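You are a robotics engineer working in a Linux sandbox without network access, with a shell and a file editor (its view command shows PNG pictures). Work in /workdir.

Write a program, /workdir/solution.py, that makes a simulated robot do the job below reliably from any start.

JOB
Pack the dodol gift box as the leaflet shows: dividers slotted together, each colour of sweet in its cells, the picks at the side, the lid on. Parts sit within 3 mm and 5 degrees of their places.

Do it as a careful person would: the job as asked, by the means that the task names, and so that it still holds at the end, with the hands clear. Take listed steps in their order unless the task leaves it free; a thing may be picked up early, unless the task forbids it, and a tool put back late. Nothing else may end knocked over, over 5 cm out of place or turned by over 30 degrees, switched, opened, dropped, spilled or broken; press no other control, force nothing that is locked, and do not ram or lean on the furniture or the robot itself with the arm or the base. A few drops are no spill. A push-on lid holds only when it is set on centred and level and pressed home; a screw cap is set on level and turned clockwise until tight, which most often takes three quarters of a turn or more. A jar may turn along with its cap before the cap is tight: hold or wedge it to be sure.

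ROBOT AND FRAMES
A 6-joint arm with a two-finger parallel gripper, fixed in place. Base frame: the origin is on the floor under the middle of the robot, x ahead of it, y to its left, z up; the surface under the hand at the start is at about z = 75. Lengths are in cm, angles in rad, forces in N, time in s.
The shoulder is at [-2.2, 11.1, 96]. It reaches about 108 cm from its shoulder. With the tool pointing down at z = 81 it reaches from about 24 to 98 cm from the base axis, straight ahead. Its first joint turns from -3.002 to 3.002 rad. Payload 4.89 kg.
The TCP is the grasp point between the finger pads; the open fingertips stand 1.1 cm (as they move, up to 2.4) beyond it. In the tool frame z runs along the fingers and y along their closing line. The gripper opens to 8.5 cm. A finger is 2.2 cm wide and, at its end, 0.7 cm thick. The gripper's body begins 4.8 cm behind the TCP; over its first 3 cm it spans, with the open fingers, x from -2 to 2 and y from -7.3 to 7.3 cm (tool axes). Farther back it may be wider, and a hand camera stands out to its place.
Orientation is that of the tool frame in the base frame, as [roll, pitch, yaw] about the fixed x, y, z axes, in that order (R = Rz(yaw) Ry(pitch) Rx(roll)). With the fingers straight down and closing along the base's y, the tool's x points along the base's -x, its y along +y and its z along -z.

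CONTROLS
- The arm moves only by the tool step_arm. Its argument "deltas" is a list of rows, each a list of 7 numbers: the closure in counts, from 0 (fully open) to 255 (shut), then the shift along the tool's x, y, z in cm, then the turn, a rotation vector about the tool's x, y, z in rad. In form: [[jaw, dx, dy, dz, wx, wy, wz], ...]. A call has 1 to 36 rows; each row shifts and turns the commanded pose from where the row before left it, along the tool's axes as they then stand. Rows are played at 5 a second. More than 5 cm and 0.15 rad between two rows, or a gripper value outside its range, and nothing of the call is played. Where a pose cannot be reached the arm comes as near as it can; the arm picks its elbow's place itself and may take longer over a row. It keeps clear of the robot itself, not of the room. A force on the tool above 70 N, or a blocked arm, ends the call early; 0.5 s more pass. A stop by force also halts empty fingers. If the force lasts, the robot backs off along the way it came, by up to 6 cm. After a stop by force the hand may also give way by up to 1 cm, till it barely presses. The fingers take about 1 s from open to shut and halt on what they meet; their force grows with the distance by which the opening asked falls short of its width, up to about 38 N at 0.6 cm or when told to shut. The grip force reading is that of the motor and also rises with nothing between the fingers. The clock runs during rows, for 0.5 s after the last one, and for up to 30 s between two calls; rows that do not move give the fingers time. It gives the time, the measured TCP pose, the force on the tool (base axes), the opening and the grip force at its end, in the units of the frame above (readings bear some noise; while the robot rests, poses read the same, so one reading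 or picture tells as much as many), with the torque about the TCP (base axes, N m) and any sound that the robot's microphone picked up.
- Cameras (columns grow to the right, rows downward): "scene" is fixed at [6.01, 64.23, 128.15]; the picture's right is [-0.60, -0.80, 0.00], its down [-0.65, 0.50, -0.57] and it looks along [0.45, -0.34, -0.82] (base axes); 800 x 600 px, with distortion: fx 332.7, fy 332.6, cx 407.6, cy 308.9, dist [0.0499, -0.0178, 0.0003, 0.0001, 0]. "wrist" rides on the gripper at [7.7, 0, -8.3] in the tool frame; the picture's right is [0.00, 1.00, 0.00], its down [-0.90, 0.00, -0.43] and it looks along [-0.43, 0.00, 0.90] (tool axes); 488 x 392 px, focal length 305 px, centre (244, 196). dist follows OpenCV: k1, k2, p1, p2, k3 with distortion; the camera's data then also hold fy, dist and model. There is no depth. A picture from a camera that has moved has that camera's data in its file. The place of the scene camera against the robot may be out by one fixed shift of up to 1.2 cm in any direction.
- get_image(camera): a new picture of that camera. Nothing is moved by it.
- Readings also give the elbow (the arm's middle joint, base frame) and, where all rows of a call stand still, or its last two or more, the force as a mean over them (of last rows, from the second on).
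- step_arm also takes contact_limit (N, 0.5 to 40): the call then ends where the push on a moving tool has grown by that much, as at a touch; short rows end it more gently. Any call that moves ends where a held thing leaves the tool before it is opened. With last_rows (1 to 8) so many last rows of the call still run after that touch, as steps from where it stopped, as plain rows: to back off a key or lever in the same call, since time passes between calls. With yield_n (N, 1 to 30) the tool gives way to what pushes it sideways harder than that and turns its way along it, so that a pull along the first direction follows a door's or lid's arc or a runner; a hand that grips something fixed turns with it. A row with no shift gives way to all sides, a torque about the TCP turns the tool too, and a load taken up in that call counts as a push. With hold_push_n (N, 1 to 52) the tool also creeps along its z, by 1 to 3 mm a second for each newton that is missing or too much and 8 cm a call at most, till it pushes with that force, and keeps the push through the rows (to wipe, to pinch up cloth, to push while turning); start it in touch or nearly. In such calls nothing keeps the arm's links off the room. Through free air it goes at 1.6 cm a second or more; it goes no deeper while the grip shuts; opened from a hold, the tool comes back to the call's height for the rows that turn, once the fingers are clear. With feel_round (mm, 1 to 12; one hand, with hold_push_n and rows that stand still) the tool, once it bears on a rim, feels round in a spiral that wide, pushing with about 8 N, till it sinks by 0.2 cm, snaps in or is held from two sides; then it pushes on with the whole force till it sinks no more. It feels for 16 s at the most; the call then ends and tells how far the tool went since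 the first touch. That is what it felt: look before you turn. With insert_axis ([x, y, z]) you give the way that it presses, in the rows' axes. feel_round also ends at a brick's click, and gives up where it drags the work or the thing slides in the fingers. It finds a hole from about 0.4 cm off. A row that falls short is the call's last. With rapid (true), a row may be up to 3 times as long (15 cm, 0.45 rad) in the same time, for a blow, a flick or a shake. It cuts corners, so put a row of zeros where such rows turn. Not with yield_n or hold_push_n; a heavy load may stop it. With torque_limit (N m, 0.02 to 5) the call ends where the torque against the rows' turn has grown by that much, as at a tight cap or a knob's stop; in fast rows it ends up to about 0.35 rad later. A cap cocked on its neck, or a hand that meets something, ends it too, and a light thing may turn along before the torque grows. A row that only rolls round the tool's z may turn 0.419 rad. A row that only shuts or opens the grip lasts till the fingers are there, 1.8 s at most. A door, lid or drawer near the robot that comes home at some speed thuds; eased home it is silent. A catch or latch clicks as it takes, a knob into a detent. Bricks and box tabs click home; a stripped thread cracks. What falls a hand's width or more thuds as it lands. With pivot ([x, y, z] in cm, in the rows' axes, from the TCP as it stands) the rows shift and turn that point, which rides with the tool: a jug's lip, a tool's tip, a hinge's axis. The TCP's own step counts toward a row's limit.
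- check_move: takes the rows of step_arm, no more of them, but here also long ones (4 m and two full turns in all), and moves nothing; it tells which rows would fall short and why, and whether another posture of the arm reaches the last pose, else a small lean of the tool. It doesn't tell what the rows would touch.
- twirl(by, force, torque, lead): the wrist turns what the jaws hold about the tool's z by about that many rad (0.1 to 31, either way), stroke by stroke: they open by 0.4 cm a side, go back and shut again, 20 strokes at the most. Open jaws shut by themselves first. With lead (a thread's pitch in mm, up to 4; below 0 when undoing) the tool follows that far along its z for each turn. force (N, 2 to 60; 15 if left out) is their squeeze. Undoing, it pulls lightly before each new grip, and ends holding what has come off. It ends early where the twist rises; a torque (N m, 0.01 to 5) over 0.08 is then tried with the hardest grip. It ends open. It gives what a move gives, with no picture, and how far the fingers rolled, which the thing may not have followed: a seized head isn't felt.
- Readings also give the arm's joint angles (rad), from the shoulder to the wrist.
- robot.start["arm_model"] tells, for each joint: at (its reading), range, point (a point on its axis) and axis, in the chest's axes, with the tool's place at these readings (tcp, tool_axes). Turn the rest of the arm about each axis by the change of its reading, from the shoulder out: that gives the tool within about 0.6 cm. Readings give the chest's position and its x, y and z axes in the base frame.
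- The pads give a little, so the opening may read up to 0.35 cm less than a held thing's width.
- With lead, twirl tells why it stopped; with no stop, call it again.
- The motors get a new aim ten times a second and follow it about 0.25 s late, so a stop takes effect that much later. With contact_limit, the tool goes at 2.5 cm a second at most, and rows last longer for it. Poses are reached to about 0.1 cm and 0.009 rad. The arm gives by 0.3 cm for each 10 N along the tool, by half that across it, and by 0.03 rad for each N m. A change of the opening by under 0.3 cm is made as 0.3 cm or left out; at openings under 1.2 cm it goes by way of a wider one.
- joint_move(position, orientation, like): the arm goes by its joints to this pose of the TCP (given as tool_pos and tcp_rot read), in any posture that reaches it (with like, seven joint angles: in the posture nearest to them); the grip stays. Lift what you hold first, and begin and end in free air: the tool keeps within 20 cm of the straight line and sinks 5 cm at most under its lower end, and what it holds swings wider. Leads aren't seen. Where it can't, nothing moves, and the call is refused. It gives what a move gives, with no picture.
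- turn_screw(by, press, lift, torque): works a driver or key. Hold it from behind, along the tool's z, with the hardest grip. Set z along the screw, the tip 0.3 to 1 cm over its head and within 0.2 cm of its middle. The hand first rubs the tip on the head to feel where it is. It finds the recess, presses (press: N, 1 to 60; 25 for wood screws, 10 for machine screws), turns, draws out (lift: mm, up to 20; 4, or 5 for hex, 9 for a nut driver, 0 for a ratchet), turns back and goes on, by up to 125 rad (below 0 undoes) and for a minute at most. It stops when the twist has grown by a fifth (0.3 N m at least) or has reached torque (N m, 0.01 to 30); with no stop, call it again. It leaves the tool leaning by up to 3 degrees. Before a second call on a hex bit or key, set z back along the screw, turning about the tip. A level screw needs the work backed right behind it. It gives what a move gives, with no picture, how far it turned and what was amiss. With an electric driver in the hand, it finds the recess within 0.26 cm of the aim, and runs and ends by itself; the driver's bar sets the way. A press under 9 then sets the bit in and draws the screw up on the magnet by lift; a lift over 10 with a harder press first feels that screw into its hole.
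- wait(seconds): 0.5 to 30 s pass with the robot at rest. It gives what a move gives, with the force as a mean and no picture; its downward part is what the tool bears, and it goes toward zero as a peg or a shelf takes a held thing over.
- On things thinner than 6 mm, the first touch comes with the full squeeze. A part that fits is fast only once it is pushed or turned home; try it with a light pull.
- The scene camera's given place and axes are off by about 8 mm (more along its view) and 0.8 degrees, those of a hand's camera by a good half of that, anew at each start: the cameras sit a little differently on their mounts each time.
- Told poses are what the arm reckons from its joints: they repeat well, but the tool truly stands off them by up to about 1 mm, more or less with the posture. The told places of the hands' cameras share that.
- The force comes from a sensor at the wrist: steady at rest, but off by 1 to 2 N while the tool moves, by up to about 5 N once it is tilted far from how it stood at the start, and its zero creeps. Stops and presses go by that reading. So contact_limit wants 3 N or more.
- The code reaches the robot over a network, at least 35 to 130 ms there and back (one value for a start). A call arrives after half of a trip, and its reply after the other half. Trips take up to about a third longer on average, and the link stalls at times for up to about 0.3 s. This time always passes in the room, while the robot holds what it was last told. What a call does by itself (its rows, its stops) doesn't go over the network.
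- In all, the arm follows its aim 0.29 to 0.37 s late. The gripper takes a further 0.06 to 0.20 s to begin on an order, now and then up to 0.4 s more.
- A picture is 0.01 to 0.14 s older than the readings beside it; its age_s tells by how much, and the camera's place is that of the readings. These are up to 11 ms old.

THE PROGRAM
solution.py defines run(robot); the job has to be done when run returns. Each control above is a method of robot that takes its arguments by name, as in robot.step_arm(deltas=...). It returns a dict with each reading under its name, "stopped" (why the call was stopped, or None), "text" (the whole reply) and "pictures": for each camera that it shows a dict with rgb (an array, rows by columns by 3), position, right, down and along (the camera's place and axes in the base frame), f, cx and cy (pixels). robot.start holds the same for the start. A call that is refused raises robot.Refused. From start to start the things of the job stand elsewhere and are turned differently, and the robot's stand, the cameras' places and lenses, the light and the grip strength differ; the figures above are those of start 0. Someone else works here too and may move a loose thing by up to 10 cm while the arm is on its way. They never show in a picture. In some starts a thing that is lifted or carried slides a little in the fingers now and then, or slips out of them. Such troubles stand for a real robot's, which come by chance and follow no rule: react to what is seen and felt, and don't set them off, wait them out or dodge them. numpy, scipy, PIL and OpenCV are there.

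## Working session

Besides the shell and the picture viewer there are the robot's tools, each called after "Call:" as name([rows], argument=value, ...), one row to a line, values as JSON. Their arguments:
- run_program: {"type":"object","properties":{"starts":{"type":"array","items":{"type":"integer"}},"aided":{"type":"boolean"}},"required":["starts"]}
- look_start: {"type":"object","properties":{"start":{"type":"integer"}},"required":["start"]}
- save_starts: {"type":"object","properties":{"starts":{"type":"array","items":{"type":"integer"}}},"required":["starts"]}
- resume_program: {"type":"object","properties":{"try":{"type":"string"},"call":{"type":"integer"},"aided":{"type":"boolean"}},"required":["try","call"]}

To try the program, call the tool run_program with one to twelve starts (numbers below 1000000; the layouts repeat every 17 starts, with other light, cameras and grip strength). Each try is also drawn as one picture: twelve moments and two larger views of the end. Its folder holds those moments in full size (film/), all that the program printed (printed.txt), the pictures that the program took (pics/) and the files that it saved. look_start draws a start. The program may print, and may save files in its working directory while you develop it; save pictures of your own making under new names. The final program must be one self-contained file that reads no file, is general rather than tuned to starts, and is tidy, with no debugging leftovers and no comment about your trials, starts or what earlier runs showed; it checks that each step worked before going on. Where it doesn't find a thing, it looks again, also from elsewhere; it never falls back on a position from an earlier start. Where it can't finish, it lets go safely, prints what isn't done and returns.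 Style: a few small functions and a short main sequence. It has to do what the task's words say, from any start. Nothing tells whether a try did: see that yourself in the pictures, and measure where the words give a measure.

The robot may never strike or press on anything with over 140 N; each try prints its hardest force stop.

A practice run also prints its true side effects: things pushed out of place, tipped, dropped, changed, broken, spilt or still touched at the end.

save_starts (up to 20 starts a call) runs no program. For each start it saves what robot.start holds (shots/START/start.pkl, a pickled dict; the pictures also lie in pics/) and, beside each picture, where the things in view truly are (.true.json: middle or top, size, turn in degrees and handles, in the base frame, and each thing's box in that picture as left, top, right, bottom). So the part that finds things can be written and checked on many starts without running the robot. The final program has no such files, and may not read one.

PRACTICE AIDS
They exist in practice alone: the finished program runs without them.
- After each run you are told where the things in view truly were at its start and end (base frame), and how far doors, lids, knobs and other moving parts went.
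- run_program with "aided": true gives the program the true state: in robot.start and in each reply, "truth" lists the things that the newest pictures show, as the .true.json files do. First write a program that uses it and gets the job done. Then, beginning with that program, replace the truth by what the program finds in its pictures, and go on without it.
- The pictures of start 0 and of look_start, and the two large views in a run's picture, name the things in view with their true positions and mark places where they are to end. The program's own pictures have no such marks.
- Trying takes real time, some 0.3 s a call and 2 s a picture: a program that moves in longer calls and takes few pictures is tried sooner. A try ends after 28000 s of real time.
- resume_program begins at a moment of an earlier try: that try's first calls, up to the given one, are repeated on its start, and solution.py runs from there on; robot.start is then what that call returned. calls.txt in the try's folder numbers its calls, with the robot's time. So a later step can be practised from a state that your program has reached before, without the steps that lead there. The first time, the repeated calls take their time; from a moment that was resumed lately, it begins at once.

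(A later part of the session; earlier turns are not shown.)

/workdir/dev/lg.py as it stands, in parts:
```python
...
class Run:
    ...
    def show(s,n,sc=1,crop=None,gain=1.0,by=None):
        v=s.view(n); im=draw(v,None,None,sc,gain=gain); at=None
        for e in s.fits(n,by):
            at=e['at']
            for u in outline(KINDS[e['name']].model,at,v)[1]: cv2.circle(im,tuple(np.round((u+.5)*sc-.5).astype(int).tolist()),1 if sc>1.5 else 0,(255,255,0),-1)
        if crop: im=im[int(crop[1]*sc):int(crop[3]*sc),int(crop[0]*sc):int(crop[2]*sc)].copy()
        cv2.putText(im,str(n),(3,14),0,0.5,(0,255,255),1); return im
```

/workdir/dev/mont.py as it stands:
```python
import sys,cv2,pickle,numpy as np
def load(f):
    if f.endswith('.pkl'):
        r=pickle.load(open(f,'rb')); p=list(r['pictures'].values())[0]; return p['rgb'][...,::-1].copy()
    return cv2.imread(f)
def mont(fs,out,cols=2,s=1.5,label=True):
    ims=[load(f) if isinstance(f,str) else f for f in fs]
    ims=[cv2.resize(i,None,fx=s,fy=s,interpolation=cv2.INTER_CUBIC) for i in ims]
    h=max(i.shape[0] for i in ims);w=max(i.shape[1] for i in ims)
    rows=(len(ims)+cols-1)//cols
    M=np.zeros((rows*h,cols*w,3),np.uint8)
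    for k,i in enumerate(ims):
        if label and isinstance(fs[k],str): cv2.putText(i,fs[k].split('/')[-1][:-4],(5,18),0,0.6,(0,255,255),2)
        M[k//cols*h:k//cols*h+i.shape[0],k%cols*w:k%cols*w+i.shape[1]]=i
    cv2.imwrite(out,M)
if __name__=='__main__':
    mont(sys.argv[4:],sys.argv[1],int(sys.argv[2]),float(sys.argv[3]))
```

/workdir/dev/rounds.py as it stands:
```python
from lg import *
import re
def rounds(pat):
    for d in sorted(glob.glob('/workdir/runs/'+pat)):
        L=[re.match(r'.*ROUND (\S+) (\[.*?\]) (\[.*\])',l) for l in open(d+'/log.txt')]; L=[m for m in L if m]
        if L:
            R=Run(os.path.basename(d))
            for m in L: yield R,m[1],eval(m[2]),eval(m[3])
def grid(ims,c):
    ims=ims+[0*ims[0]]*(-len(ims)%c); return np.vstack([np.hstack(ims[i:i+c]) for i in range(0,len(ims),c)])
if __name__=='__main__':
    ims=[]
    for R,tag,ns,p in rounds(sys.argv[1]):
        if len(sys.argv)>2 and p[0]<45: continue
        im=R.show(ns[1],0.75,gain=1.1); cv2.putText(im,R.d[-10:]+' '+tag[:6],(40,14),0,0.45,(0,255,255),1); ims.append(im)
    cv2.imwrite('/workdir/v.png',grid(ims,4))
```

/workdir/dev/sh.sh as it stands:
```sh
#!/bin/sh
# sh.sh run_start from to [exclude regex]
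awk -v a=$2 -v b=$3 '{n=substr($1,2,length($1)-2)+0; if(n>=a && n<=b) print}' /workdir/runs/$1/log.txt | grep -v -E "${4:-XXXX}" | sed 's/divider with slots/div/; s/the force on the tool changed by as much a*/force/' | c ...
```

```bash
cd /workdir && cat src/g_take.py src/h_put.py src/i_job.py
```

```text
# ---------------------------------------------------------------- choosing a grip

CARRY = 5.5     # the height at which things are carried
# The hand's parts: from x, to x, height over the fingertips, thickness outside the opening, and how that grows upward.
PARTS = np.array([(-1.1, 1.1, 0, 0.62, 0), (-0.75, 0.75, 0.62, 1.28, 0.06), (-0.9, 0.9, 3.9, 3.1, 0.55),
                  (-2.2, 2.2, 7, 3, 0), (-4.5, 4.5, 10, 3.5, 0), (-10.5, 0, 8.5, 3, 0)]).T[..., None]


@dataclass
class Grip:
    hand: np.ndarray        # the hand's pose in the thing's frame
    held: np.ndarray        # the thing's pose in the hand, once the fingers have closed
    opening: float
    width: float
    pinch: Pinch = None     # none for the usual grip, in which it can be set into its place


def clearance(hand, opening, width, points):
    """How far some points stay off a hand that comes in with an opening and closes to a width."""
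    x, y, z = moved(inv(hand), points).T
    x0, x1, foot, thick, growth = PARTS
    out, up = abs(y) - opening / 2, z + fingertip(width) - foot
    sideways = np.maximum(np.maximum(width / 2 - abs(y), abs(y) - 7.4), out - thick - growth * up)
    return np.maximum(np.maximum(x0 - x, x - x1), np.maximum(sideways, -up)).min(initial=9)


def lowest(hand, opening):
    """The height of the hand's lowest point; all but the fingertips count as a little lower than they are."""
    x0, x1, foot, thick, _ = PARTS
    x, y, z = hand[2, :3]
    corners = np.minimum(x0 * x, x1 * x) - (opening / 2 + thick) * abs(y) + (foot - fingertip(opening)) * z
    return hand[2, 3] + (corners - 0.9 * (foot > 1)).min()


def stretch(hand):
    """How far the wrist is from the middle of its reach, toward the robot or away from it."""
    return abs(norm(moved(hand, 28 * UP)[:2] - (6, 0)) - 60)


def awkward(hand):
    """The cost of a hand pose that is turned far round or leans, above all toward the leaflet or the wall on the right."""
    x, y, _ = moved(hand, 28 * UP)
    outward = max(x - 70, 0) * max(hand[0, 2] - 0.2, 0) + 10 * max(-10 - y, 0) * max(-hand[1, 2] - 0.06, 0)
    return tilt_of(hand) ** 2 + 0.15 * swing(hand) ** 2 + 10 * max(abs(swing(hand)) - 2.7, 0) + outward


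def righting(kind, held):
    """The lean of the hand that brings a held thing as near upright as can be; a long thing is kept level."""
    long = kind.half[0] > 2 * kind.half[1]
    x, _, z = held[:3, 0] * np.sign(held[0, 0]) if long else np.cross((0, 1, 0), held[:3, 2])
    pitch, most = pose(ry=np.clip(np.arctan2(z, x), -0.48, 1.08)), 0.98 if long else 0.1
    return pose(rx=np.clip(np.arctan2(*(pitch @ held)[1:3, 2]), -most, most)) @ pitch


def usual_grips(bench, step, at, points):
    """The grips in which a thing can be set straight into its place, the handiest first."""
    ways, hold = [], step.hold
    for turned, stand in product(step.alike(np.eye(4)), step.grips()):
        hand = at @ turned @ stand
        room = clearance(hand, hold.openings[0], hold.width, points)
        if room > 0.1 and tilt_of(hand) < 0.6 and awkward(hand) < 3:
            cost = awkward(hand) + awkward(bench.box @ step.place @ stand) + max(1 - room, 0)
            ways.append((cost, Grip(turned @ stand, inv(stand), hold.openings[0], hold.width)))
    return [grip for _, grip in sorted(ways, key=lambda way: way[0])]


def best_pinch(bench, kind, pinch, at, points, reach):
    """Search at random, then more finely, for the grip that has most room and rights the thing best."""
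    own = kind.points(at)
    floor = min(own[:, 2].min(), TABLE + 0.8) - 0.45

    def judge(k, values):
        pitch, roll, x, y, depth, opening = values
        far_edge = pinch.frames[k] @ pose(ry=pitch) @ pose(z=-pinch.half)
        top = pinch.half * (1 + abs(np.cos(pitch))) - abs(roll) * pinch.width / 2     # as the higher finger meets it
        square = pose(x, 0, top - depth + fingertip(pinch.width))
        grip = Grip(far_edge @ pose(y=y, rx=roll) @ square, inv(far_edge @ square), opening, pinch.width, pinch)
        hand = at @ grip.hand
        if tilt_of(hand) > 1.05:
            return 99, k, values, grip
        room = min(clearance(hand, opening, pinch.width, points), lowest(hand, opening) - floor)
        tight = np.array([room, clearance(hand, opening, opening, own)])
        cost = (np.maximum(0.45 - tight, 0) ** 2 @ (16, 10) + 2 * (pinch.ranges[4][1] - depth) ** 2 + roll ** 2 + x ** 2
                + 0.03 * far_edge[0, 3] ** 2 + awkward(hand) + 1.5 * tilt_of(righting(kind, grip.held) @ grip.held))
        return cost + pinch.cost + 3 * max(stretch(hand) - reach, 0), k, values, grip

    low, high = np.array(pinch.ranges).T
    tries = [judge(bench.random.integers(len(pinch.frames)), bench.random.uniform(low, high)) for _ in range(6000)]
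    for spread in (0.15, 0.08, 0.04):
        tries = sorted(tries, key=lambda t: t[0])[:30]
        tries += [judge(k, np.clip(bench.random.normal(values, spread * np.minimum(high - low, 1.5)), low, high))
                  for _, k, values, _ in tries for _ in range(20)]
    return min(tries, key=lambda t: t[0])[::3]


def choose_grip(bench, step, at):
    """The usual grip if there is room and reach for it, else the best other one."""
    arm, points = bench.arm, bench.obstacles()
    points = points[norm(points - at[:3, 3], axis=1) < 22]
    for grip in usual_grips(bench, step, at, points):
        if arm.reaches(at @ grip.hand):
            return grip
    reach = 31
    for _ in range(6 * bool(step.hold.pinches)):
        cost, grip = min((best_pinch(bench, step.kind, pinch, at, points, reach) for pinch in step.hold.pinches),
                         key=lambda way: way[0])
        if cost < 25 and arm.reaches(at @ grip.hand):
            return grip
        reach = min(reach, stretch(at @ grip.hand)) - 2
    raise Mishap(f'the {step.kind.name} can not be reached')


# ---------------------------------------------------------------- picking

def in_hand(bench, step, view):
    """Measure how the thing sits in the fingers."""
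    if not bench.arm.holding:
        raise Mishap(f'the {step.kind.name} is not in the fingers')
    at, sure = refit(step.kind.model, view.hand @ bench.held, [view], step.hold.slip)
    if sure < 0.25:
        raise Mishap(f'the {step.kind.name} is not to be seen in the fingers')
    bench.held = inv(view.hand) @ at


def reach_in(bench, hand):
    """Bring the fingers in along their axis, up to a touch. Into a tight gap they go well centred, and feel their way."""
    arm, near = bench.arm, hand @ pose(z=3.5)
    room = clearance(hand, arm.opening, arm.opening, bench.obstacles())
    arm.go(hand @ pose(z=5))
    if arm.feel(near) < 0.5 and room < 0.35:
        arm.settle(near, lambda m: norm((inv(near) @ m)[:2, 3]) / 0.05)
    arm.feel(hand)
    for _ in range(2):
        if room < 0.1 and (inv(hand) @ arm.hand)[2, 3] > 0.45:
            arm.play([arm.hand] * 4, hold_push_n=9, feel_round=2)
    if (inv(hand) @ arm.hand)[2, 3] > 0.45:
        tips = [(0, side * (arm.gap / 2 + 0.3), -fingertip(arm.gap)) for side in (1, -1)]
        bench.bumps = np.vstack([bench.bumps, moved(arm.hand, np.array(tips))])
        raise Mishap('the fingers met something')


def pick(bench, step, at, views, grip):
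    """Take a thing and lift it."""
    arm, kind = bench.arm, step.kind
    arm.opening = grip.opening
    arm.go(at @ grip.hand @ pose(z=8))
    if not grip.pinch:
        view = arm.look()
        at, _ = fit(kind.model, at, [*views, view], kind.freedom, (4, 2, 2))
        if fit(kind.model, at, [view], (0.05,) * 2 + (0,) * 4, (3,))[1] < 0.3:
            raise Mishap(f'the {kind.name} is no longer there')
    reach_in(bench, at @ grip.hand)
    if grip.pinch is EDGES:     # so thin an edge is caught only by fingertips that touch the ground
        arm.feel(arm.hand @ pose(z=-0.7))
    arm.grip(grip.pinch.closed if grip.pinch else step.hold.openings[1])
    if not arm.holding or abs(arm.gap - grip.width) > 0.4:
        raise Mishap(f'the fingers missed the {kind.name}')
    bench.held = inv(arm.hand) @ at @ grip.hand @ grip.held
    lift(bench, kind, CARRY + 3 * bool(grip.pinch))
    if not arm.holding:
        raise Mishap(f'the {kind.name} did not come along')
    if not grip.pinch:
        in_hand(bench, step, arm.look())


def lift(bench, kind, height):
    """Raise the held thing until all of it is at a height over the table."""
    arm = bench.arm
    arm.go(raised(arm.hand, max(TABLE + height - kind.points(arm.hand @ bench.held)[:, 2].min(), 0)))


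# ---------------------------------------------------------------- putting a thing aside

def lay(bench, kind, hands, opening):
    """Lower the held thing toward the first of some hand poses that is in reach, till it touches, and let go."""
    arm = bench.arm
    hand = arm.first_in_reach(hands)
    arm.go(raised(hand, CARRY + 3))
    arm.go(raised(hand, 3))
    arm.feel(hand)
    bench.expect(kind, arm.hand @ bench.held)
    arm.let_go(opening)


def stand_aside(bench, kind):
    """Put the held thing on the bare table before the box, as upright as the hand can hold it."""
    lean = righting(kind, bench.held)
    own, others = kind.points(lean @ bench.held), KDTree(bench.obstacles()[:, :2])
    shape, nearest = np.vstack([own[::5], moved(lean, np.outer((5, 10, 15), UP))]), max(bench.box[0, 3] - 28, 36)
    ways = []
    for x, y, turn in product((0, 4, 8), range(-12, 25, 4), (0, np.pi / 2, -np.pi / 2)):
        level = facing_out(pose(nearest + x, bench.box[1, 3] + y)) @ pose(z=-own[:, 2].min() - 0.2, rz=turn)
        room = min(others.query(moved(level, shape)[:, :2])[0].min(), 6)
        ways.append((awkward(level @ lean) + 0.2 * abs(y) - room + bench.random.uniform(0, 1), level @ lean))
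    lay(bench, kind, [hand for _, hand in sorted(ways, key=lambda way: way[0])[:20]], bench.arm.gap + 1 - 0.7 * abs(lean[2, 1]))


def lay_on_corner(bench, kind):
    """Lay a divider that is held by its edges across a corner of the box, where a finger can get under it."""
    ways = []
    for x, y, face in product((1, -1), repeat=3):
        inward = bench.box @ pose(6.05 * x, 4.8 * y, RIM, rz=np.arctan2(-y, -x))
        at = inward @ pose(ry=np.pi / 2) @ pose(z=-1, rz=face * np.pi / 2)
        later = min(awkward(inward @ pose(ry=0.85) @ pose(rz=turn)) for turn in (np.pi / 2, -np.pi / 2))
        ways.append((awkward(at @ inv(bench.held)) + later + bench.random.uniform(0, 0.4), at @ inv(bench.held)))
    lay(bench, kind, [hand for _, hand in sorted(ways, key=lambda way: way[0]) if tilt_of(hand) < 1], 2.8)


# ---------------------------------------------------------------- setting a thing into its place

def over(bench, step, height, turn=np.eye(4)):
    """The hand's pose that has the held thing over its place, with its foot at a height over the table."""
    return raised(bench.box @ step.place @ turn, height - step.place[2, 3]) @ inv(bench.held)


def sight(bench, step):
    """Measure the held thing and the box under it in one picture; tells whether the box is there. The lid hides it."""
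    view = bench.arm.look()
    in_hand(bench, step, view)
    return step.kind is LID or bench.track_box([view.without([(step.kind, view.hand @ bench.held)])])


def rock_down(bench, step, top):
    """Sink slowly, swaying and rocking, so that the leading edge of the foot dips into the gaps and draws them in line."""
    poses, phase = [], bench.random.uniform(0, 2 * np.pi)
    for k, z in enumerate(np.arange(top, 1, -0.0125)):
        angle, strength = phase + k * np.pi / 8, min(k / 8, 1)
        roll = strength * np.interp(z, (1, 1.3, 1.9), (0, 0.12, 0.18)) * np.cos(angle)
        poses.append(over(bench, step, z, pose(0.12 * np.sin(k * np.pi / 11), 0.2 * strength * np.sin(angle), rx=-roll)))
    bench.arm.play(poses, contact_limit=11)


def slot_in(bench, step):
    """Take a divider past the rim aslant, turn it square between the walls and work it down between its ribs."""
    arm, aslant = bench.arm, pose(rz=0.27)
    top, nudge = (2.3, 0.18) if step.kind is SLOTS_UP else (2.7, 0)     # with one end on its wall, the other clears the low one
    arm.go(over(bench, step, RIM + 0.8, aslant))
    if arm.feel(over(bench, step, 3, aslant)) > 0.5:
        return False
    arm.feel(over(bench, step, 3, pose(-nudge)))
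    sight(bench, step)
    bench.held = bench.held @ pose(nudge - (inv(bench.box @ step.place) @ arm.hand @ bench.held)[0, 3])
    arm.feel(over(bench, step, top))
    rock_down(bench, step, top)
    return arm.holding and arm.feel(over(bench, step, FLOOR - 0.2), 6) < 0.75


def lower_in(bench, step):
    """Line a thing up exactly, just over the rim, and take it straight down."""
    arm = bench.arm

    def off(hand):
        x, y, z, _, _, turn = abs(twist(inv(over(bench, step, RIM + 0.5) @ bench.held) @ hand @ bench.held))
        return max(x, y + turn * step.kind.half[0], z / 4) / 0.075

    for _ in range(3):
        arm.settle(over(bench, step, RIM + 0.5), off)
        sight(bench, step)
        if off(arm.hand) < 1.3:
            break
    return arm.feel(over(bench, step, step.place[2, 3] + step.drop)) < 0.6


def hook_on(bench, step):
    """Hook a corner of the lid over the box, draw the box into that corner, level the lid and press it home."""
    arm, aslant = bench.arm, pose(rx=-0.06, ry=0.06)
    arm.go(over(bench, step, CARRY + 0.5, pose(0.5, 0.5) @ aslant))
    for shift in (0.5, -0.4):
        if arm.feel(over(bench, step, RIM + 0.45, pose(shift, shift) @ aslant), 6) > 0.3:
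            return False
    bench.box = bench.box @ pose(-0.4, -0.4)
    return (arm.feel(over(bench, step, RIM - 0.7, pose(-0.13, -0.13)), 6) < 0.4
            and arm.feel(over(bench, step, step.place[2, 3] - 0.6), 10) < 1)


def place(bench, step):
    """Set the held thing into its place and let go."""
    arm = bench.arm
    for _ in range(3):
        arm.go(over(bench, step, CARRY))
        if not sight(bench, step):
            bench.find_box()
        elif (hook_on if step.kind is LID else slot_in if step.hold is BY_FACES else lower_in)(bench, step):
            bench.held = None
            arm.let_go(step.hold.openings[2])
            return bench.check([step])
        elif arm.holding and step.hold is not BY_FACES:     # a divider that has caught is askew in the fingers
            lift(bench, step.kind, CARRY)
        else:
            break
    bench.loose.append(Sighting(step.kind, bench.box @ step.place, fresh=True))     # another one may be in the way
    raise Mishap(f'the {step.kind.name} did not go in')


def slide(bench, step, at, seat):
    """Shift and turn a thing that stands near a seat: the fingertips bear on it lightly and take it along."""
    arm, points, (opening, touches) = bench.arm, bench.obstacles(), step.hold.touches
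    goal = min(step.alike(seat), key=lambda m: abs(wrap(yaw_of(m) - yaw_of(at))))
    at = pose(*at[:2, 3], goal[2, 3], rz=yaw_of(at))

    def cost(grip):
        before, after = (min(clearance(m @ grip, opening, opening, points), 0.15) for m in (at, goal))
        return awkward(at @ grip) + awkward(goal @ grip) + norm(grip[:2, 3]) - 30 * before - 10 * after

    grip = min((raised(touch, fingertip(opening) + 0.05) for touch in touches), key=cost)
    bench.expect(step.kind, at)
    near, arm.opening = raised(at @ grip, 2.2), opening
    arm.go(raised(near, 3))
    arm.settle(near, lambda m: norm((inv(near) @ m)[:2, 3]) / 0.05)
    if arm.feel(at @ grip) > 0.3:
        raise Mishap('the fingers met something')
    end = goal @ inv(at) @ arm.hand
    arm.play([*[arm.hand] * 8, *path(arm.hand, end, 0.1), end, end], hold_push_n=4)
    arm.let_go(opening)

# ---------------------------------------------------------------- the job

def seat_under(bench, hold, at):
    """The step on whose seat a sweet or the packet stands upright, if any."""
    for step in STEPS:
        seat = bench.box @ step.place
        if step.hold is hold and hold.touches and apart(at, seat) < 2.2 and at[2, 3] < seat[2, 3] + 0.4 and tilt_of(at) < 0.15:
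            return step


def advance(bench, step):
    """Look at the thing of a step and do what brings it nearer to its place; once it is seen there, it counts as packed."""
    kind = step.kind
    at, views = bench.find(kind)
    for other in (other for other in STEPS if other.kind is kind and other not in bench.packed):
        if apart(at, bench.box @ other.place) < 2 and bench.shows(other, views):
            return bench.packed.append(other)
    under = seat_under(bench, step.hold, at)
    if under and (under.kind is kind or apart(at, bench.box @ under.place) > 0.2):
        return slide(bench, step, at, bench.box @ under.place)
    at = by_label(at, views) if kind is PACKET else flattened(at) if step.hold is BY_FACES else at
    bench.expect(kind, at)
    grip = choose_grip(bench, step, at)
    pick(bench, step, at, views, grip)
    bench.loose = [e for e in bench.loose if e.at is not at]
    if grip.pinch is EDGES:
        lay_on_corner(bench, kind)
    elif grip.pinch or min(norm(twist(bench.held @ stand)[3:]) for stand in step.grips()) > 0.14:
        stand_aside(bench, kind)
    else:
        place(bench, step)


def recover(bench, step):
    """After a mishap: put down what is still held, or note where it has fallen, and get the hand clear."""
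    arm = bench.arm
    if bench.held is not None and arm.holding:
        try:
            bench.audited = None
            lift(bench, step.kind, CARRY + 3)
            return stand_aside(bench, step.kind)
        except Mishap as mishap:
            print(f'While putting it aside: {mishap}.')
    if bench.held is not None:
        bench.expect(step.kind, arm.hand @ bench.held)
    arm.let_go(min(max(arm.opening, arm.gap + 0.3 * arm.holding, 1.3), OPEN))


def work_on(bench, step):
    """One round of work on the step that is due. Before the last two steps the box is looked over."""
    if bench.box is None:
        bench.survey(COUNTS)
    elif step.kind in (PACKET, LID) and bench.audited is not step:
        bench.margin = 0.72
        bench.check(bench.packed)
        bench.audited = step
    else:
        advance(bench, step)


def run(robot):
    bench, rounds = Bench(Arm(robot)), dict.fromkeys(STEPS, 0)
    while (due := [step for step in STEPS if step not in bench.packed]) and rounds[due[0]] < 16:
        rounds[due[0]] += 1
        bench.margin = min(0.5 + 0.03 * rounds[due[0]], 0.9)
        try:
            work_on(bench, due[0])
        except (Mishap, ValueError) as mishap:      # the second: a picture that made no sense
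            print(f'Trying again: {mishap}.')
            recover(bench, due[0])
    undone = [step.kind.name for step in due] + ['turning the label of the picks up'] * (not bench.label_up)
    print('Not done: ' + ', '.join(undone) if undone else 'The box is packed.')
    bench.arm.play(path(bench.arm.hand, pose(40, 15, TABLE + 30), 3))
```

```bash
cd /workdir && sh dev/sh.sh 043_start226 130 420 | cut -c1-170 | head -200
```

```text
[133] rock_down z 4.21 F [-0.3, 0.2, -0.1]
[134]   STOP stopped in row 3: force t 337.1 [51.15, 18.11, 78.78] F [-0.2, 0.4, 0.6] T [-0.05, -0.05, 0.01] gap 0.27
[134] feel short 0.37 z 3.78 F [-0.2, 0.4, 0.6]
[147]   fit track_box box [141, 144, 147] 0.86 moved (-0.26 0.13 0.00 | 0.0 0.0 0.3)
[147] error up #0 0.28 sure 0.78 (-0.06 -0.07 -0.07 | -0.0 0.2 0.0)<true -0.07 -0.01 z76.4 turn 0 t0>
[147] work_on ======= #1 up t 352.5
[156]   fit look_round up [150, 153, 156] 0.43 moved (0.12 0.32 0.32 | -19.1 -0.9 0.4)
[156] examine up lead 66.5,-13.9,1.1 y88 t22 0.43 [150, 153, 156]: 
[165] examine up lead 55.0,52.5,2.9 y89 t179 0.79 [159, 162, 165]: 55.0,52.5,2.9 y89 t179 0.79 <err -0.01 0.19 0.15 y-91 t180>; 59.0,52.5,3.0 y89 t178 0.73 <err -0.01 0.1
[177] survey lid 65,-12 0.91; packet 41,-3 0.97; packet 65,-20 0.66; packet 51,2 0.59; brown 72,61 0.69; brown 53,-1 0.67; brown 65,61 0.61; brown 67,-12 0.36; green 73,5
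[186] examine up lead 36.2,20.9,0.2 y120 t11 0.67 [180, 183, 186]: 
[195] examine up lead 55.0,52.5,0.9 y89 t1 0.68 [189, 192, 195]: 55.0,52.5,2.9 y89 t179 0.75 <err -0.01 0.22 0.12 y-91 t180>; 59.0,52.5,2.9 y89 t178 0.73 <err 0.01 0.17 0
[204]   fit look_round up [198, 201, 204] 0.43 moved (0.05 0.07 0.38 | -26.6 -0.9 0.3)
[204] examine up lead 66.3,-13.8,1.0 y88 t15 0.43 [198, 201, 204]: 
[213]   fit track_box box [207, 210, 213] 0.88 moved (-0.00 -0.00 0.00 | 0.0 0.0 0.0)
[213] examine up lead 53.3,20.2,0.0 y118 t0 0.00 [207, 210, 213]: 
[222] examine up lead 66.6,-4.5,1.0 y89 t17 0.57 [216, 219, 222]: 
[231] examine up lead 55.0,52.5,3.0 y89 t179 0.78 [225, 228, 231]: 55.0,52.5,3.0 y89 t179 0.77 <err -0.02 0.17 0.18 y-91 t180>; 59.0,52.5,2.9 y89 t178 0.76 <err 0.00 0.15
[232] choose_grip FACES hand 55.0,52.5,4.2 y89 t0 open 3.27 held (0.00 -0.00 -1.22 | -180.0 0.0 0.1) room 0.88
[237] grip 0.00 gap 0.27 28.8N
[238] pick held (-0.01 -0.05 -1.16 | 179.7 -0.4 0.2)
[238] stand_aside 
[243]   STOP stopped in row 5: force t 548.5 [35.97, 32.24, 78.91] F [-1.3, 0.4, 0.3] T [-0.17, -0.16, 0.05] gap 0.32
[243] feel short 2.24 z 3.91 F [-1.3, 0.4, 0.3]
[246] lay at 36.6,31.5,3.3 y41 t123
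[246] work_on ======= #1 up t 552.9
[256] examine up lead 36.6,31.5,3.3 y41 t123 0.00 [250, 253, 256]: 36.1,31.9,1.6 y44 t94 0.89 <err 0.00 0.19 0.20 y-136 t92>; 36.0,20.7,0.2 y120 t4 0.66 <err 0.00 0.17 0.
[257] choose_grip FACES hand 35.0,27.5,4.0 y37 t50 open 3.80 held (3.85 0.00 -3.58 | 0.0 6.9 0.0) room 0.48
[262] grip 0.00 gap 0.32 29.2N
[263] pick held (3.88 0.02 -3.59 | 0.1 7.0 0.1)
[263] stand_aside 
[267]   STOP stopped in row 7: force t 599.9 [39.98, 36.2, 79.41] F [-0.7, 0.6, -0.1] T [-0.05, -0.11, -0.04] gap 0.32
[267] feel short 1.52 z 4.41 F [-0.7, 0.6, -0.1]
[270] lay at 43.1,39.1,1.3 y42 t0
[270] work_on ======= #1 up t 604.5
[280] examine up lead 43.1,39.1,1.3 y42 t0 0.00 [274, 277, 280]: 42.9,39.7,0.8 y41 t78 0.78 <err -0.00 0.11 0.14 y-139 t86>
[281] choose_grip FACES hand 43.9,38.1,3.5 y41 t36 open 3.78 held (-0.00 0.00 -3.21 | 0.0 0.2 0.0) room 0.58
[286]   STOP stopped in row 1: the held thing left the tool; the commande t 636.4 [43.95, 38.16, 78.5] F [0.9, 0.4, 0.5] T [-0.06, 0.11, 0.09] gap 0.0
[286] grip 0.00 gap 0.0 25.8N
[286] MISHAP in pick the fingers missed the divider
[286] PRINT Trying again: the fingers missed the divider.
[286] recover 
[289] work_on ======= #1 up t 640.4
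[299] examine up lead 42.9,39.7,0.8 y41 t78 0.00 [293, 296, 299]: 41.4,41.3,0.7 y41 t81 0.76 <err -0.04 0.15 0.20 y-139 t87>
[300] choose_grip FACES hand 45.3,41.1,3.6 y41 t47 open 3.58 held (-3.00 0.00 -3.72 | 0.0 -0.2 0.0) room 0.62
[304]   STOP stopped in row 12: force t 670.8 [45.59, 40.67, 79.08] F [1.4, 1.3, 2.4] T [-0.18, 0.07, 0.21] gap 3.59
[304] feel short 0.72 z 4.08 F [1.4, 1.3, 2.4]
[304] MISHAP in pick the fingers met something
[304] PRINT Trying again: the fingers met something.
[304] recover 
[307] work_on ======= #1 up t 674.5
[317] examine up lead 41.4,41.3,0.9 y41 t90 0.00 [311, 314, 317]: 41.4,41.3,0.7 y41 t79 0.79 <err 0.00 0.18 0.21 y-139 t87>
[318] choose_grip FACES hand 47.5,43.2,3.7 y42 t47 open 3.76 held (-5.99 0.00 -3.61 | 0.0 -0.4 0.0) room 1.14
[322]   STOP stopped in row 12: force t 704.8 [47.69, 43.01, 79.15] F [1.7, 1.1, 2.0] T [-0.23, 0.07, 0.25] gap 3.75
[322] feel short 0.55 z 4.15 F [1.7, 1.1, 2.0]
[322] MISHAP in pick the fingers met something
[322] PRINT Trying again: the fingers met something.
[322] recover 
[324] work_on ======= #1 up t 707.5
[334] examine up lead 41.3,41.3,0.9 y41 t90 0.00 [328, 331, 334]: 41.3,41.4,0.8 y41 t87 0.79 <err 0.00 0.21 0.21 y-139 t87>
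[335] choose_grip EDGES hand 41.9,40.5,3.2 y41 t3 open 2.75 held (0.00 1.00 -2.26 | 90.0 0.0 0.0) room 1.80
[341] grip 1.70 gap 2.0 18.3N
[342] pick held (-0.00 0.98 -1.63 | 90.1 0.2 -0.2)
[342] lay_on_corner 
[346]   STOP stopped in row 10: force t 754.7 [54.74, 27.9, 80.98] F [-0.1, 0.2, 0.8] T [-0.01, -0.04, -0.01] gap 2.0
[346] feel short 0.36 z 5.98 F [-0.1, 0.2, 0.8]
[349] lay at 55.0,28.8,4.4 y-17 t90
[349] work_on ======= #1 up t 758.8
[359]   fit track_box box [353, 356, 359] 0.74 moved (-0.02 0.01 0.00 | 0.0 0.0 -0.1)
[359] examine up lead 55.0,28.8,4.4 y-17 t90 0.00 [353, 356, 359]: 54.9,29.1,4.3 y-17 t86 0.70 <err 3.23 10.51 2.93 y118 t0>
[360] choose_grip FACES hand 54.3,26.8,6.4 y-14 t49 open 3.80 held (0.04 0.00 -3.12 | 0.0 -2.3 0.0) room 0.84
[365] grip 0.00 gap 0.32 28.6N
[366] pick held (-0.00 -0.02 -3.22 | -0.1 -2.3 0.2)
[366] stand_aside 
[370]   STOP stopped in row 9: force t 805.6 [40.05, 20.24, 79.02] F [-0.1, 0.3, 0.6] T [-0.04, -0.03, -0.01] gap 0.27
[370] feel short 1.00 z 4.02 F [-0.1, 0.3, 0.6]
[373] lay at 40.0,20.3,0.8 y-63 t0
[373] work_on ======= #1 up t 810.2
[383]   fit track_box box [377, 380, 383] 0.86 moved (0.03 -0.07 0.00 | 0.0 0.0 0.1)
[383] examine up lead 40.0,20.3,0.8 y-63 t0 0.00 [377, 380, 383]: 
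[392] examine up lead 59.0,52.5,2.9 y89 t179 0.85 [386, 389, 392]: 59.0,52.5,2.9 y89 t179 0.84 <err 0.00 0.16 0.07 y-91 t180>
[404] survey lid 65,-12 0.87; packet 41,-3 0.97; packet 65,-20 0.66; packet 51,2 0.59; brown 72,61 0.69; brown 53,-1 0.67; brown 65,61 0.61; brown 67,-12 0.36; green 73,5
[413]   fit look_round up [407, 410, 413] 0.57 moved (-0.48 -1.25 -1.37 | -28.2 1.9 0.3)
[413]   fit look_round up [407, 410, 413] 0.59 moved (-0.35 -0.94 -1.79 | -17.7 1.0 0.5)
[413] examine up lead 36.6,20.9,-1.3 y120 t10 0.59 [407, 410, 413]: 
```

```bash
cd /workdir && cat dev/wrap.py | head -150; cat dev/x17.py; cat dev/lg.py; cat dev/t51.py
```

```text
# ================================================================ dev logging
import pickle as _pk, time as _tm, traceback as _tb, sys as _sys
_LOG=open('log.txt','w'); _VIEWS=[]; _EV=[]; _N=[0]; _R=[None]
_print=print
def _p(*a):
    _print(f'[{_N[0]}]',*a,file=_LOG,flush=True)
def print(*a):
    _p('PRINT',*a)
    if not a[0].startswith('Trying'): _print(*a)
def _f(m):
    t=twist(m); return '('+' '.join(f'{v:.2f}' for v in t[:3])+' | '+' '.join(f'{v:.1f}' for v in np.degrees(t[3:]))+')'
def _w(m): return f'{m[0,3]:.1f},{m[1,3]:.1f},{m[2,3]-75:.1f} y{np.degrees(yaw_of(m)):.0f} t{np.degrees(tilt_of(m)):.0f}'
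class _Proxy:
    def __init__(s,r): s.r=r; s.start=r.start; s.Refused=r.Refused; s.truth=None; s.t=0; _R[0]=s
    def __getattr__(s,n):
        f=getattr(s.r,n)
        def g(**k):
            _N[0]+=1
            try: rep=f(**k)
            except s.Refused as e: _p('  REFUSED',n,str(e)[:150]); raise
            s.last=rep; s.t=rep.get('time',s.t)
            if n=='step_arm': s.arm=rep
            if rep.get('truth'): s.truth=rep['truth']
            if rep.get('stopped'): _p('  STOP',rep['stopped'][:60],'t',rep.get('time'),rep.get('tool_pos'),'F',rep.get('force'),'T',rep.get('wrist_torque'),'gap',rep.get('finger_gap'))
            for l in rep.get('text','').split('\n'):
                if 'sound' in l or 'hear' in l: _p('  SOUND',l)
            return rep
        return g
_KINDS={'box':BOX,'lid':LID,'packet':PACKET,'up':SLOTS_UP,'down':SLOTS_DOWN,'top':TOP_EDGE,**SWEETS}
_TN={'box':'red gift','lid':'window','packet':'bamboo','up':'slotted','down':'slotted','brown':'brown','green':'green','purple':'purple'}
def _name(model): return next((n for n,k in _KINDS.items() if k.model is model),'?')
def _tr(kind,at):
    n=_name(kind.model); T=[q for q in _R[0].truth or [] if q['name'].startswith(_TN[n])]
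    if not T: return ''
    c=moved(at,np.array([0,0,{'box':2,'lid':2.15,'packet':.8,'up':1,'down':1}.get(n,1.5)])); q=min(T,key=lambda q:norm(c-q['centre']))
    return '<err '+' '.join(f'{v:.2f}' for v in c-q['centre'])+f" y{q['yaw']:.0f} t{q['tilt']}>"
def _true_error(step):
    n=_name(step.kind.model); T=_R[0].truth or []; B=[q for q in T if q['name'].startswith('red gift')]; T=[q for q in T if q['name'].startswith(_TN[n])]
    if not(B and T): return ''
    box=pose(*B[0]['centre'][:2],75,rz=np.radians(B[0]['yaw'])); seat=inv(box@step.place); q=min(T,key=lambda q:norm(moved(seat,np.array(q['centre']))[:2])+abs(wrap(np.radians(q['yaw'])-yaw_of(box@step.place),2*np.pi/step.hold.turns)))
    x,y,z=moved(seat,np.array(q['centre'])); return f"<true {x:.2f} {y:.2f} z{q['centre'][2]} turn {np.degrees(wrap(np.radians(q['yaw'])-yaw_of(box@step.place),2*np.pi/step.hold.turns)):.0f} t{q['tilt']}>"
_look=Arm.look
def _look2(s):
    v=_look(s); v.n=_N[0]; v.truth=s.robot.last.get('truth')
    _VIEWS.append(dict(n=v.n,hand=v.hand,gap=s.gap,told=v.told,truth=v.truth,by=_sys._getframe(1).f_code.co_name,mount=s.camera.mount,gain=s.camera.gain)); return v
Arm.look=_look2
def _ev(by,model,views,at,r,log=True):
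    if log: _p('  fit',by,_name(model),[v.n for v in views],f'{r[1]:.2f}','moved',_f(inv(at)@r[0]))
    _EV.append(dict(n=_N[0],by=by,name=_name(model),views=[v.n for v in views],init=at,at=r[0],sure=r[1]))
_fit=fit
def fit(model,at,views,*a,**k):
    r=_fit(model,at,views,*a,**k); by=_sys._getframe(1).f_code.co_name
    if by in('pick','audit') or by=='calibrate' and r[1]>.7: _ev(by,model,views,at,r)
    return r
_refit=refit
def refit(model,at,views,*a,**k):
    r=_refit(model,at,views,*a,**k); by=_sys._getframe(1).f_code.co_name
    _ev(by,model,views,at,r,by!='look_round' or r[1]<.5 or apart(at,r[0])>.7); return r
def _trace(o,n,show=lambda a,r:'',before=None):
    f=getattr(o,n) if o else globals()[n]
    def g(*a,**k):
        if before: _p(n,before(a))
        try: r=f(*a,**k)
        except Mishap as m:
            if not getattr(m,'told',0): _p('MISHAP in',n,m); m.told=1
            raise
        s=show(a,r)
        if s: _p(n,s)
        return r
    if o: setattr(o,n,g)
    else: globals()[n]=g
def _examined(a,r):
    for e in r[0]: _ev('examine',e.kind.model,r[1],a[1].at,(e.at,e.sure),False)
    return f'{_name(a[2].model)} lead {_w(a[1].at)} {a[1].sure:.2f} {[v.n for v in r[1]]}: '+'; '.join(f'{_w(e.at)} {e.sure:.2f} {_tr(e.kind,e.at)}' for e in r[0])
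_F=lambda arm:f'z {arm.hand[2,3]-75:.2f} F {arm.robot.arm["force"]}'
_trace(Arm,'feel',lambda a,r:f'short {r:.2f} {_F(a[0])}' if r>.25 else '')
_trace(Arm,'grip',lambda a,r:f'{a[1]:.2f} gap {a[0].gap} {a[0].robot.arm["grasp_force"]}N' if _sys._getframe(2).f_code.co_name in('pick','slide') else '')
_trace(Arm,'settle',lambda a,r:f'off {a[2](a[0].hand):.2f}' if a[2](a[0].hand)>1 else '')
_trace(Bench,'survey',lambda a,r:'; '.join(f'{_name(e.kind.model)} {e.at[0,3]:.0f},{e.at[1,3]:.0f} {e.sure:.2f}' for e in a[0].loose)+' mount '+_f(a[0].arm.camera.mount))
_trace(Bench,'examine',_examined)
_trace(Bench,'find_box',lambda a,r:_w(a[0].box)+_tr(BOX,a[0].box))
_trace(Bench,'error',lambda a,r:f'{_name(a[1].kind.model)} #{STEPS.index(a[1])} {r:.2f} sure {_SURE[0]:.2f} '+_f(inv(a[0].box@a[1].place)@min(a[1].alike(a[2]),key=lambda m:abs(wrap(yaw_of(m)-yaw_of(a[0].box@a[1].place)))))+_true_error(a[1]) if r<4 else '')
_measure=measure
def measure(kind,rough,views,*a):
    r=_measure(kind,rough,views,*a)
    if _sys._getframe(1).f_code.co_name=='shows': _ev('shows',kind.model,views,rough,r,False); _SURE[0]=r[1]; r[1]<kind.sure and _p('  LOW',f'{r[1]:.2f}',_f(inv(rough)@r[0]))
    return r
_SURE=[0]
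_trace(None,'rock_down',lambda a,r:_F(a[0].arm))
_PN={id(p):n for n,p in dict(FACES=FACES,EDGES=EDGES,SIDES=SIDES,CUP=CUP,usual=None).items()}
_trace(None,'choose_grip',lambda a,r:f'{_PN[id(r.pinch)]} hand {_w(a[2]@r.hand)} open {r.opening:.2f} held {_f(r.held)} room {clearance(a[2]@r.hand,r.opening,r.width,a[0].obstacles()):.2f}')
_trace(None,'pick',lambda a,r:f'held {_f(a[0].held)}')
for _n in('stand_aside','lay_on_corner','slide','place','recover'): _trace(None,_n,before=lambda a:'')
_trace(None,'lay',lambda a,r:f'at {_w(a[0].loose[-1].at)}')
_trace(None,'work_on',before=lambda a:f'======= #{STEPS.index(a[1])} {_name(a[1].kind.model)} t {_R[0].t}')
_run=run
def run(robot):
    t=_tm.time()
    try: _run(_Proxy(robot))
    except BaseException:
        _p(_tb.format_exc()); _print('CRASH',_tb.format_exc()[-200:])
    finally:
        _p('real',round(_tm.time()-t),'cpu',round(_tm.process_time())); _pk.dump(dict(views=_VIEWS,ev=_EV),open('log.pkl','wb'))
_place=place; _seen={}; _rng=np.random.default_rng()
def place(bench,step):
    arm=bench.arm; n=_seen[step]=_seen.get(step,0)+1
    if _rng.random()<(.55 if n==1 else .1):
        P=[*path(arm.hand,over(bench,step,CARRY),.9,.045)]; u=_rng.choice([0,_rng.random(),_rng.random(),_rng.uniform(.7,1),1]); k=min(int(u*len(P)),len(P)-1); k0=max(k-6,0)
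        arm.play(P[:k0]); P=(P+[P[-1]]*4)[k0:k+4]; rows=arm.rows(P)
        for r in rows[k-k0:]: r[0]=round(30*(OPEN-arm.gap-.45))
        arm.read(arm.robot.step_arm(deltas=rows)); arm.play([arm.hand]); arm.holding=False; _p('INJECT',f'{u:.2f}'); raise Mishap('a move was stopped')
    return _place(bench,step)
from lib import *
import json
KINDS={'box':BOX,'lid':LID,'packet':PACKET,'up':SLOTS_UP,'down':SLOTS_DOWN,'top':TOP_EDGE,**SWEETS}
class Run:
    def __init__(s,d):
        s.d=glob.glob(f'/workdir/runs/{d}')[0]; L=pickle.load(open(s.d+'/log.pkl','rb')); s.V={v['n']:v for v in L['views']}; s.ev=L['ev']
        fs=sorted(glob.glob(s.d+'/pics/*_wrist.png'),key=lambda f:int(os.path.basename(f).split('_')[0]))[1:]; s.F={n:f[:-4] for n,f in zip(s.V,fs)}
        if len(fs)!=len(s.V): print('pics',len(fs),len(s.V))
        s.cam=Camera(); s.cam.mount,s.cam.gain=L['views'][-1]['mount'],L['views'][-1]['gain']
    def view(s,n):
        f=s.F[n]; p=json.load(open(f+'.json')); p['rgb']=cv2.imread(f+'.png')[...,::-1]
        v=View(p,s.V[n]['gap'],s.cam); v.truth=s.V[n]['truth']; v.n=n; return v
    def fits(s,n,by=None): return [e for e in s.ev if e['n']==n and (by is None or e['by']==by)]
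    def show(s,n,sc=1,crop=None,gain=1.0,by=None):
        v=s.view(n); im=draw(v,None,None,sc,gain=gain); at=None
        for e in s.fits(n,by):
            at=e['at']
            for u in outline(KINDS[e['name']].model,at,v)[1]: cv2.circle(im,tuple(np.round((u+.5)*sc-.5).astype(int).tolist()),1 if sc>1.5 else 0,(255,255,0),-1)
        if crop: im=im[int(crop[1]*sc):int(crop[3]*sc),int(crop[0]*sc):int(crop[2]*sc)].copy()
        cv2.putText(im,str(n),(3,14),0,0.5,(0,255,255),1); return im
from lg import *
R=Run('041_start119'); ns=list(R.V)[:6]; views=[R.view(n) for n in ns]
for v in views:
    for r in spot([v],PACKET,v.eye()[:2,3]+18*v.hand[:2,0],6):
        at,s=measure(PACKET,r,[v],5); print(v.n,r[:2,3],at[:3,3],round(s,2),round(PACKET.points(at)[:,2].min(),2))
cv2.imwrite('/workdir/v.png',np.hstack([draw(v,None,None,1) for v in views[1:4]]))
```

```bash
cd /workdir && sh dev/sh.sh 043_start226 0 130 | grep -v '  fit' | cut -c1-170 | head -70; cat dev/t21.py; cat dev/lib.py | head -40
```

```text
[0] work_on ======= #0 up t 0
[20] survey lid 65,-12 0.95; up 48,53 0.93; up 52,53 0.93; up 56,52 0.88; up 60,52 0.87; up 67,-14 0.59; packet 41,-3 0.97; packet 65,-20 0.66; packet 51,2 0.59; brown 72
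[20] work_on ======= #0 up t 50.9
[29] examine up lead 47.0,52.6,0.8 y89 t1 0.82 [23, 26, 29]: 51.1,52.5,0.8 y89 t2 0.83 <err 0.05 0.14 0.04 y-91 t0>; 47.0,52.6,0.8 y89 t1 0.82 <err 0.04 0.19 0.02 y-91 t0
[30] choose_grip usual hand 47.0,51.8,4.1 y89 t1 open 2.00 held (0.80 -0.00 -3.27 | -0.0 -0.0 -180.0) room 1.54
[36] grip 0.00 gap 0.27 29.1N
[38] pick held (0.55 0.12 -3.26 | -0.2 0.3 179.6)
[42] INJECT 1.00
[42] MISHAP in work_on a move was stopped
[42] PRINT Trying again: a move was stopped.
[42] recover 
[45] work_on ======= #0 up t 133.8
[55] examine up lead 51.2,17.9,5.4 y117 t0 0.00 [49, 52, 55]: 50.9,18.1,2.4 y119 t80 0.78 <err -0.04 0.20 0.16 y119 t90>
[55]   LOW 0.60 (0.31 0.46 0.24 | 0.0 -0.7 1.2)
[56] choose_grip EDGES hand 50.1,17.6,4.8 y-61 t1 open 2.75 held (-0.00 1.00 -2.26 | -0.0 127.3 -127.3) room 1.55
[62] grip 1.70 gap 2.0 18.4N
[63] pick held (0.05 1.01 -1.60 | -0.2 -127.0 127.2)
[63] lay_on_corner 
[67]   STOP stopped in row 11: force t 184.1 [54.76, 27.97, 80.99] F [0.9, 0.2, 0.3] T [-0.03, 0.12, -0.01] gap 2.0
[67] feel short 0.40 z 5.99 F [0.9, 0.2, 0.3]
[70] lay at 55.1,28.9,4.4 y162 t90
[70] work_on ======= #0 up t 188.2
[80] examine up lead 55.1,28.9,4.4 y162 t90 0.00 [74, 77, 80]: 55.2,29.0,4.1 y163 t84 0.74 <err 0.03 0.18 0.12 y163 t90>
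[81] choose_grip FACES hand 54.6,26.7,6.2 y-14 t50 open 3.80 held (0.06 -0.00 -3.11 | 5.3 -0.0 -179.9) room 0.89
[86] grip 0.00 gap 0.32 29.0N
[87] pick held (0.07 -0.06 -3.21 | 5.0 -0.5 -179.9)
[87] stand_aside 
[91]   STOP stopped in row 9: force t 236.4 [35.95, 20.29, 79.1] F [-0.5, 0.0, 0.8] T [-0.03, -0.1, 0.01] gap 0.27
[91] feel short 1.09 z 4.10 F [-0.5, 0.0, 0.8]
[94] lay at 35.9,20.4,0.9 y119 t0
[94] work_on ======= #0 up t 240.5
[104] examine up lead 35.9,20.4,0.9 y119 t0 0.00 [98, 101, 104]: 
[113] examine up lead 51.0,52.5,0.9 y89 t0 0.80 [107, 110, 113]: 51.0,52.5,0.9 y89 t0 0.79 <err -0.01 0.12 0.13 y-91 t0>; 55.0,52.5,2.9 y89 t178 0.74 <err 0.02 0.21 0.08 
[114] choose_grip usual hand 51.0,51.7,4.2 y89 t0 open 2.00 held (0.80 -0.00 -3.27 | -0.0 -0.0 -180.0) room 1.53
[120] grip 0.00 gap 0.27 28.7N
[122] pick held (0.50 0.13 -3.23 | -0.3 0.5 179.7)
[122] place 
from rounds import *
R=Run(sys.argv[1]); n=int(sys.argv[2]); es=[e for e in R.ev if e['n']==n and e['by']=='examine']
ims=[]
for k in es[0]['views']:
    v=R.view(k); im=draw(v,None,None,2)
    for e,c in zip(es,[(255,255,0),(0,255,0),(255,0,255),(0,0,255)]):
        for u in outline(KINDS[e['name']].model,e['at'],v)[1]: cv2.circle(im,tuple(np.round((u+.5)*2-.5).astype(int).tolist()),1,c,-1)
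    c=np.round(v.pixels(moved(es[0]['at'],np.array([[0,0,1.]])))[0]*2).astype(int); w=int(sys.argv[3]) if len(sys.argv)>3 else 250
    im=cv2.copyMakeBorder(im,w,w,w,w,0)[c[1]:c[1]+2*w,c[0]:c[0]+2*w]; ims.append(im)
cv2.imwrite('/workdir/v.png',np.hstack(ims))
import sys,glob,pickle,time,os
for f in sorted(glob.glob('/workdir/src/[a-z]_*.py')): exec(compile(open(f).read(),f,'exec'))
sys.path.insert(0,'/workdir/dev')
from mont import mont
NOM=np.eye(4); NOM[:3,:3]=np.array([[0,1,0],[-0.9023,0,-0.4311],[-0.4311,0,0.9023]]).T; NOM[:3,3]=[7.7,0,-8.3]
def tool_of(r):
    m=pose(*r['tool_pos']); m[:3,:3]=Rotation.from_euler('xyz',r['tcp_rot']).as_matrix(); return m@pose(ry=np.pi)
_Camera=Camera
def Camera(): return _Camera(inv(NOM)@FLIP)
def view(f,cam,gap=None):
    r=pickle.load(open(f,'rb')); v=View(r['pictures']['wrist'],r['arm']['finger_gap'] if 'arm' in r else gap,cam)
    v.truth=r.get('truth'); v.name=f; return v
def tpose(t):
    h=t['size'][2]/2
    return pose(*t['centre'],0,0,np.radians(t['yaw']))@pose(z=-h)
def truths(views):
    T=[]
    for v in views:
        for t in v.truth or []:
            if not any(q['name']==t['name'] and norm(np.subtract(q['centre'],t['centre']))<1 for q in T): T.append(t)
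    return T
def draw(v,model,at,s=2,crop=None,gain=1.0):
    im=cv2.resize(np.clip(v.raw*v.camera.gain*gain,0,255).astype(np.uint8)[...,::-1].copy(),None,fx=s,fy=s,interpolation=cv2.INTER_CUBIC)
    if model is not None:
        pts,uv,n,c=outline(model,at,v)
        for u in uv: cv2.circle(im,tuple(np.round((u+.5)*s-.5).astype(int).tolist()),1,(255,255,0),-1)
    if crop:
        c=np.round(v.pixels(moved(at,np.array([[0,0,1.5]])))[0]*s).astype(int); k=int(crop*s)
        im=cv2.copyMakeBorder(im,k,k,k,k,0); c=np.clip(c,0,[488*s,392*s]); im=im[c[1]:c[1]+2*k,c[0]:c[0]+2*k]
    return im
DIRS=[d for d in sorted(glob.glob('/workdir/runs/00[89]_*')) if not d.endswith('32')]
np.set_printoptions(suppress=True,linewidth=160,precision=3)
```

```bash
cd /workdir && rm -f v.png && cat > dev/t52.py <<'E'
from lg import *
import sys
R=Run(sys.argv[1]); ns=[int(a) for a in sys.argv[2:]]
ims=[R.show(n) for n in ns]
while len(ims)%3: ims.append(0*ims[0])
cv2.imwrite('/workdir/v.png',np.vstack([np.hstack(ims[k:k+3]) for k in range(0,len(ims),3)]))
E
cd dev && OMP_NUM_THREADS=1 python3 t52.py 043_start226 180 183 186 377 380 383
```

```text
(no output)
```

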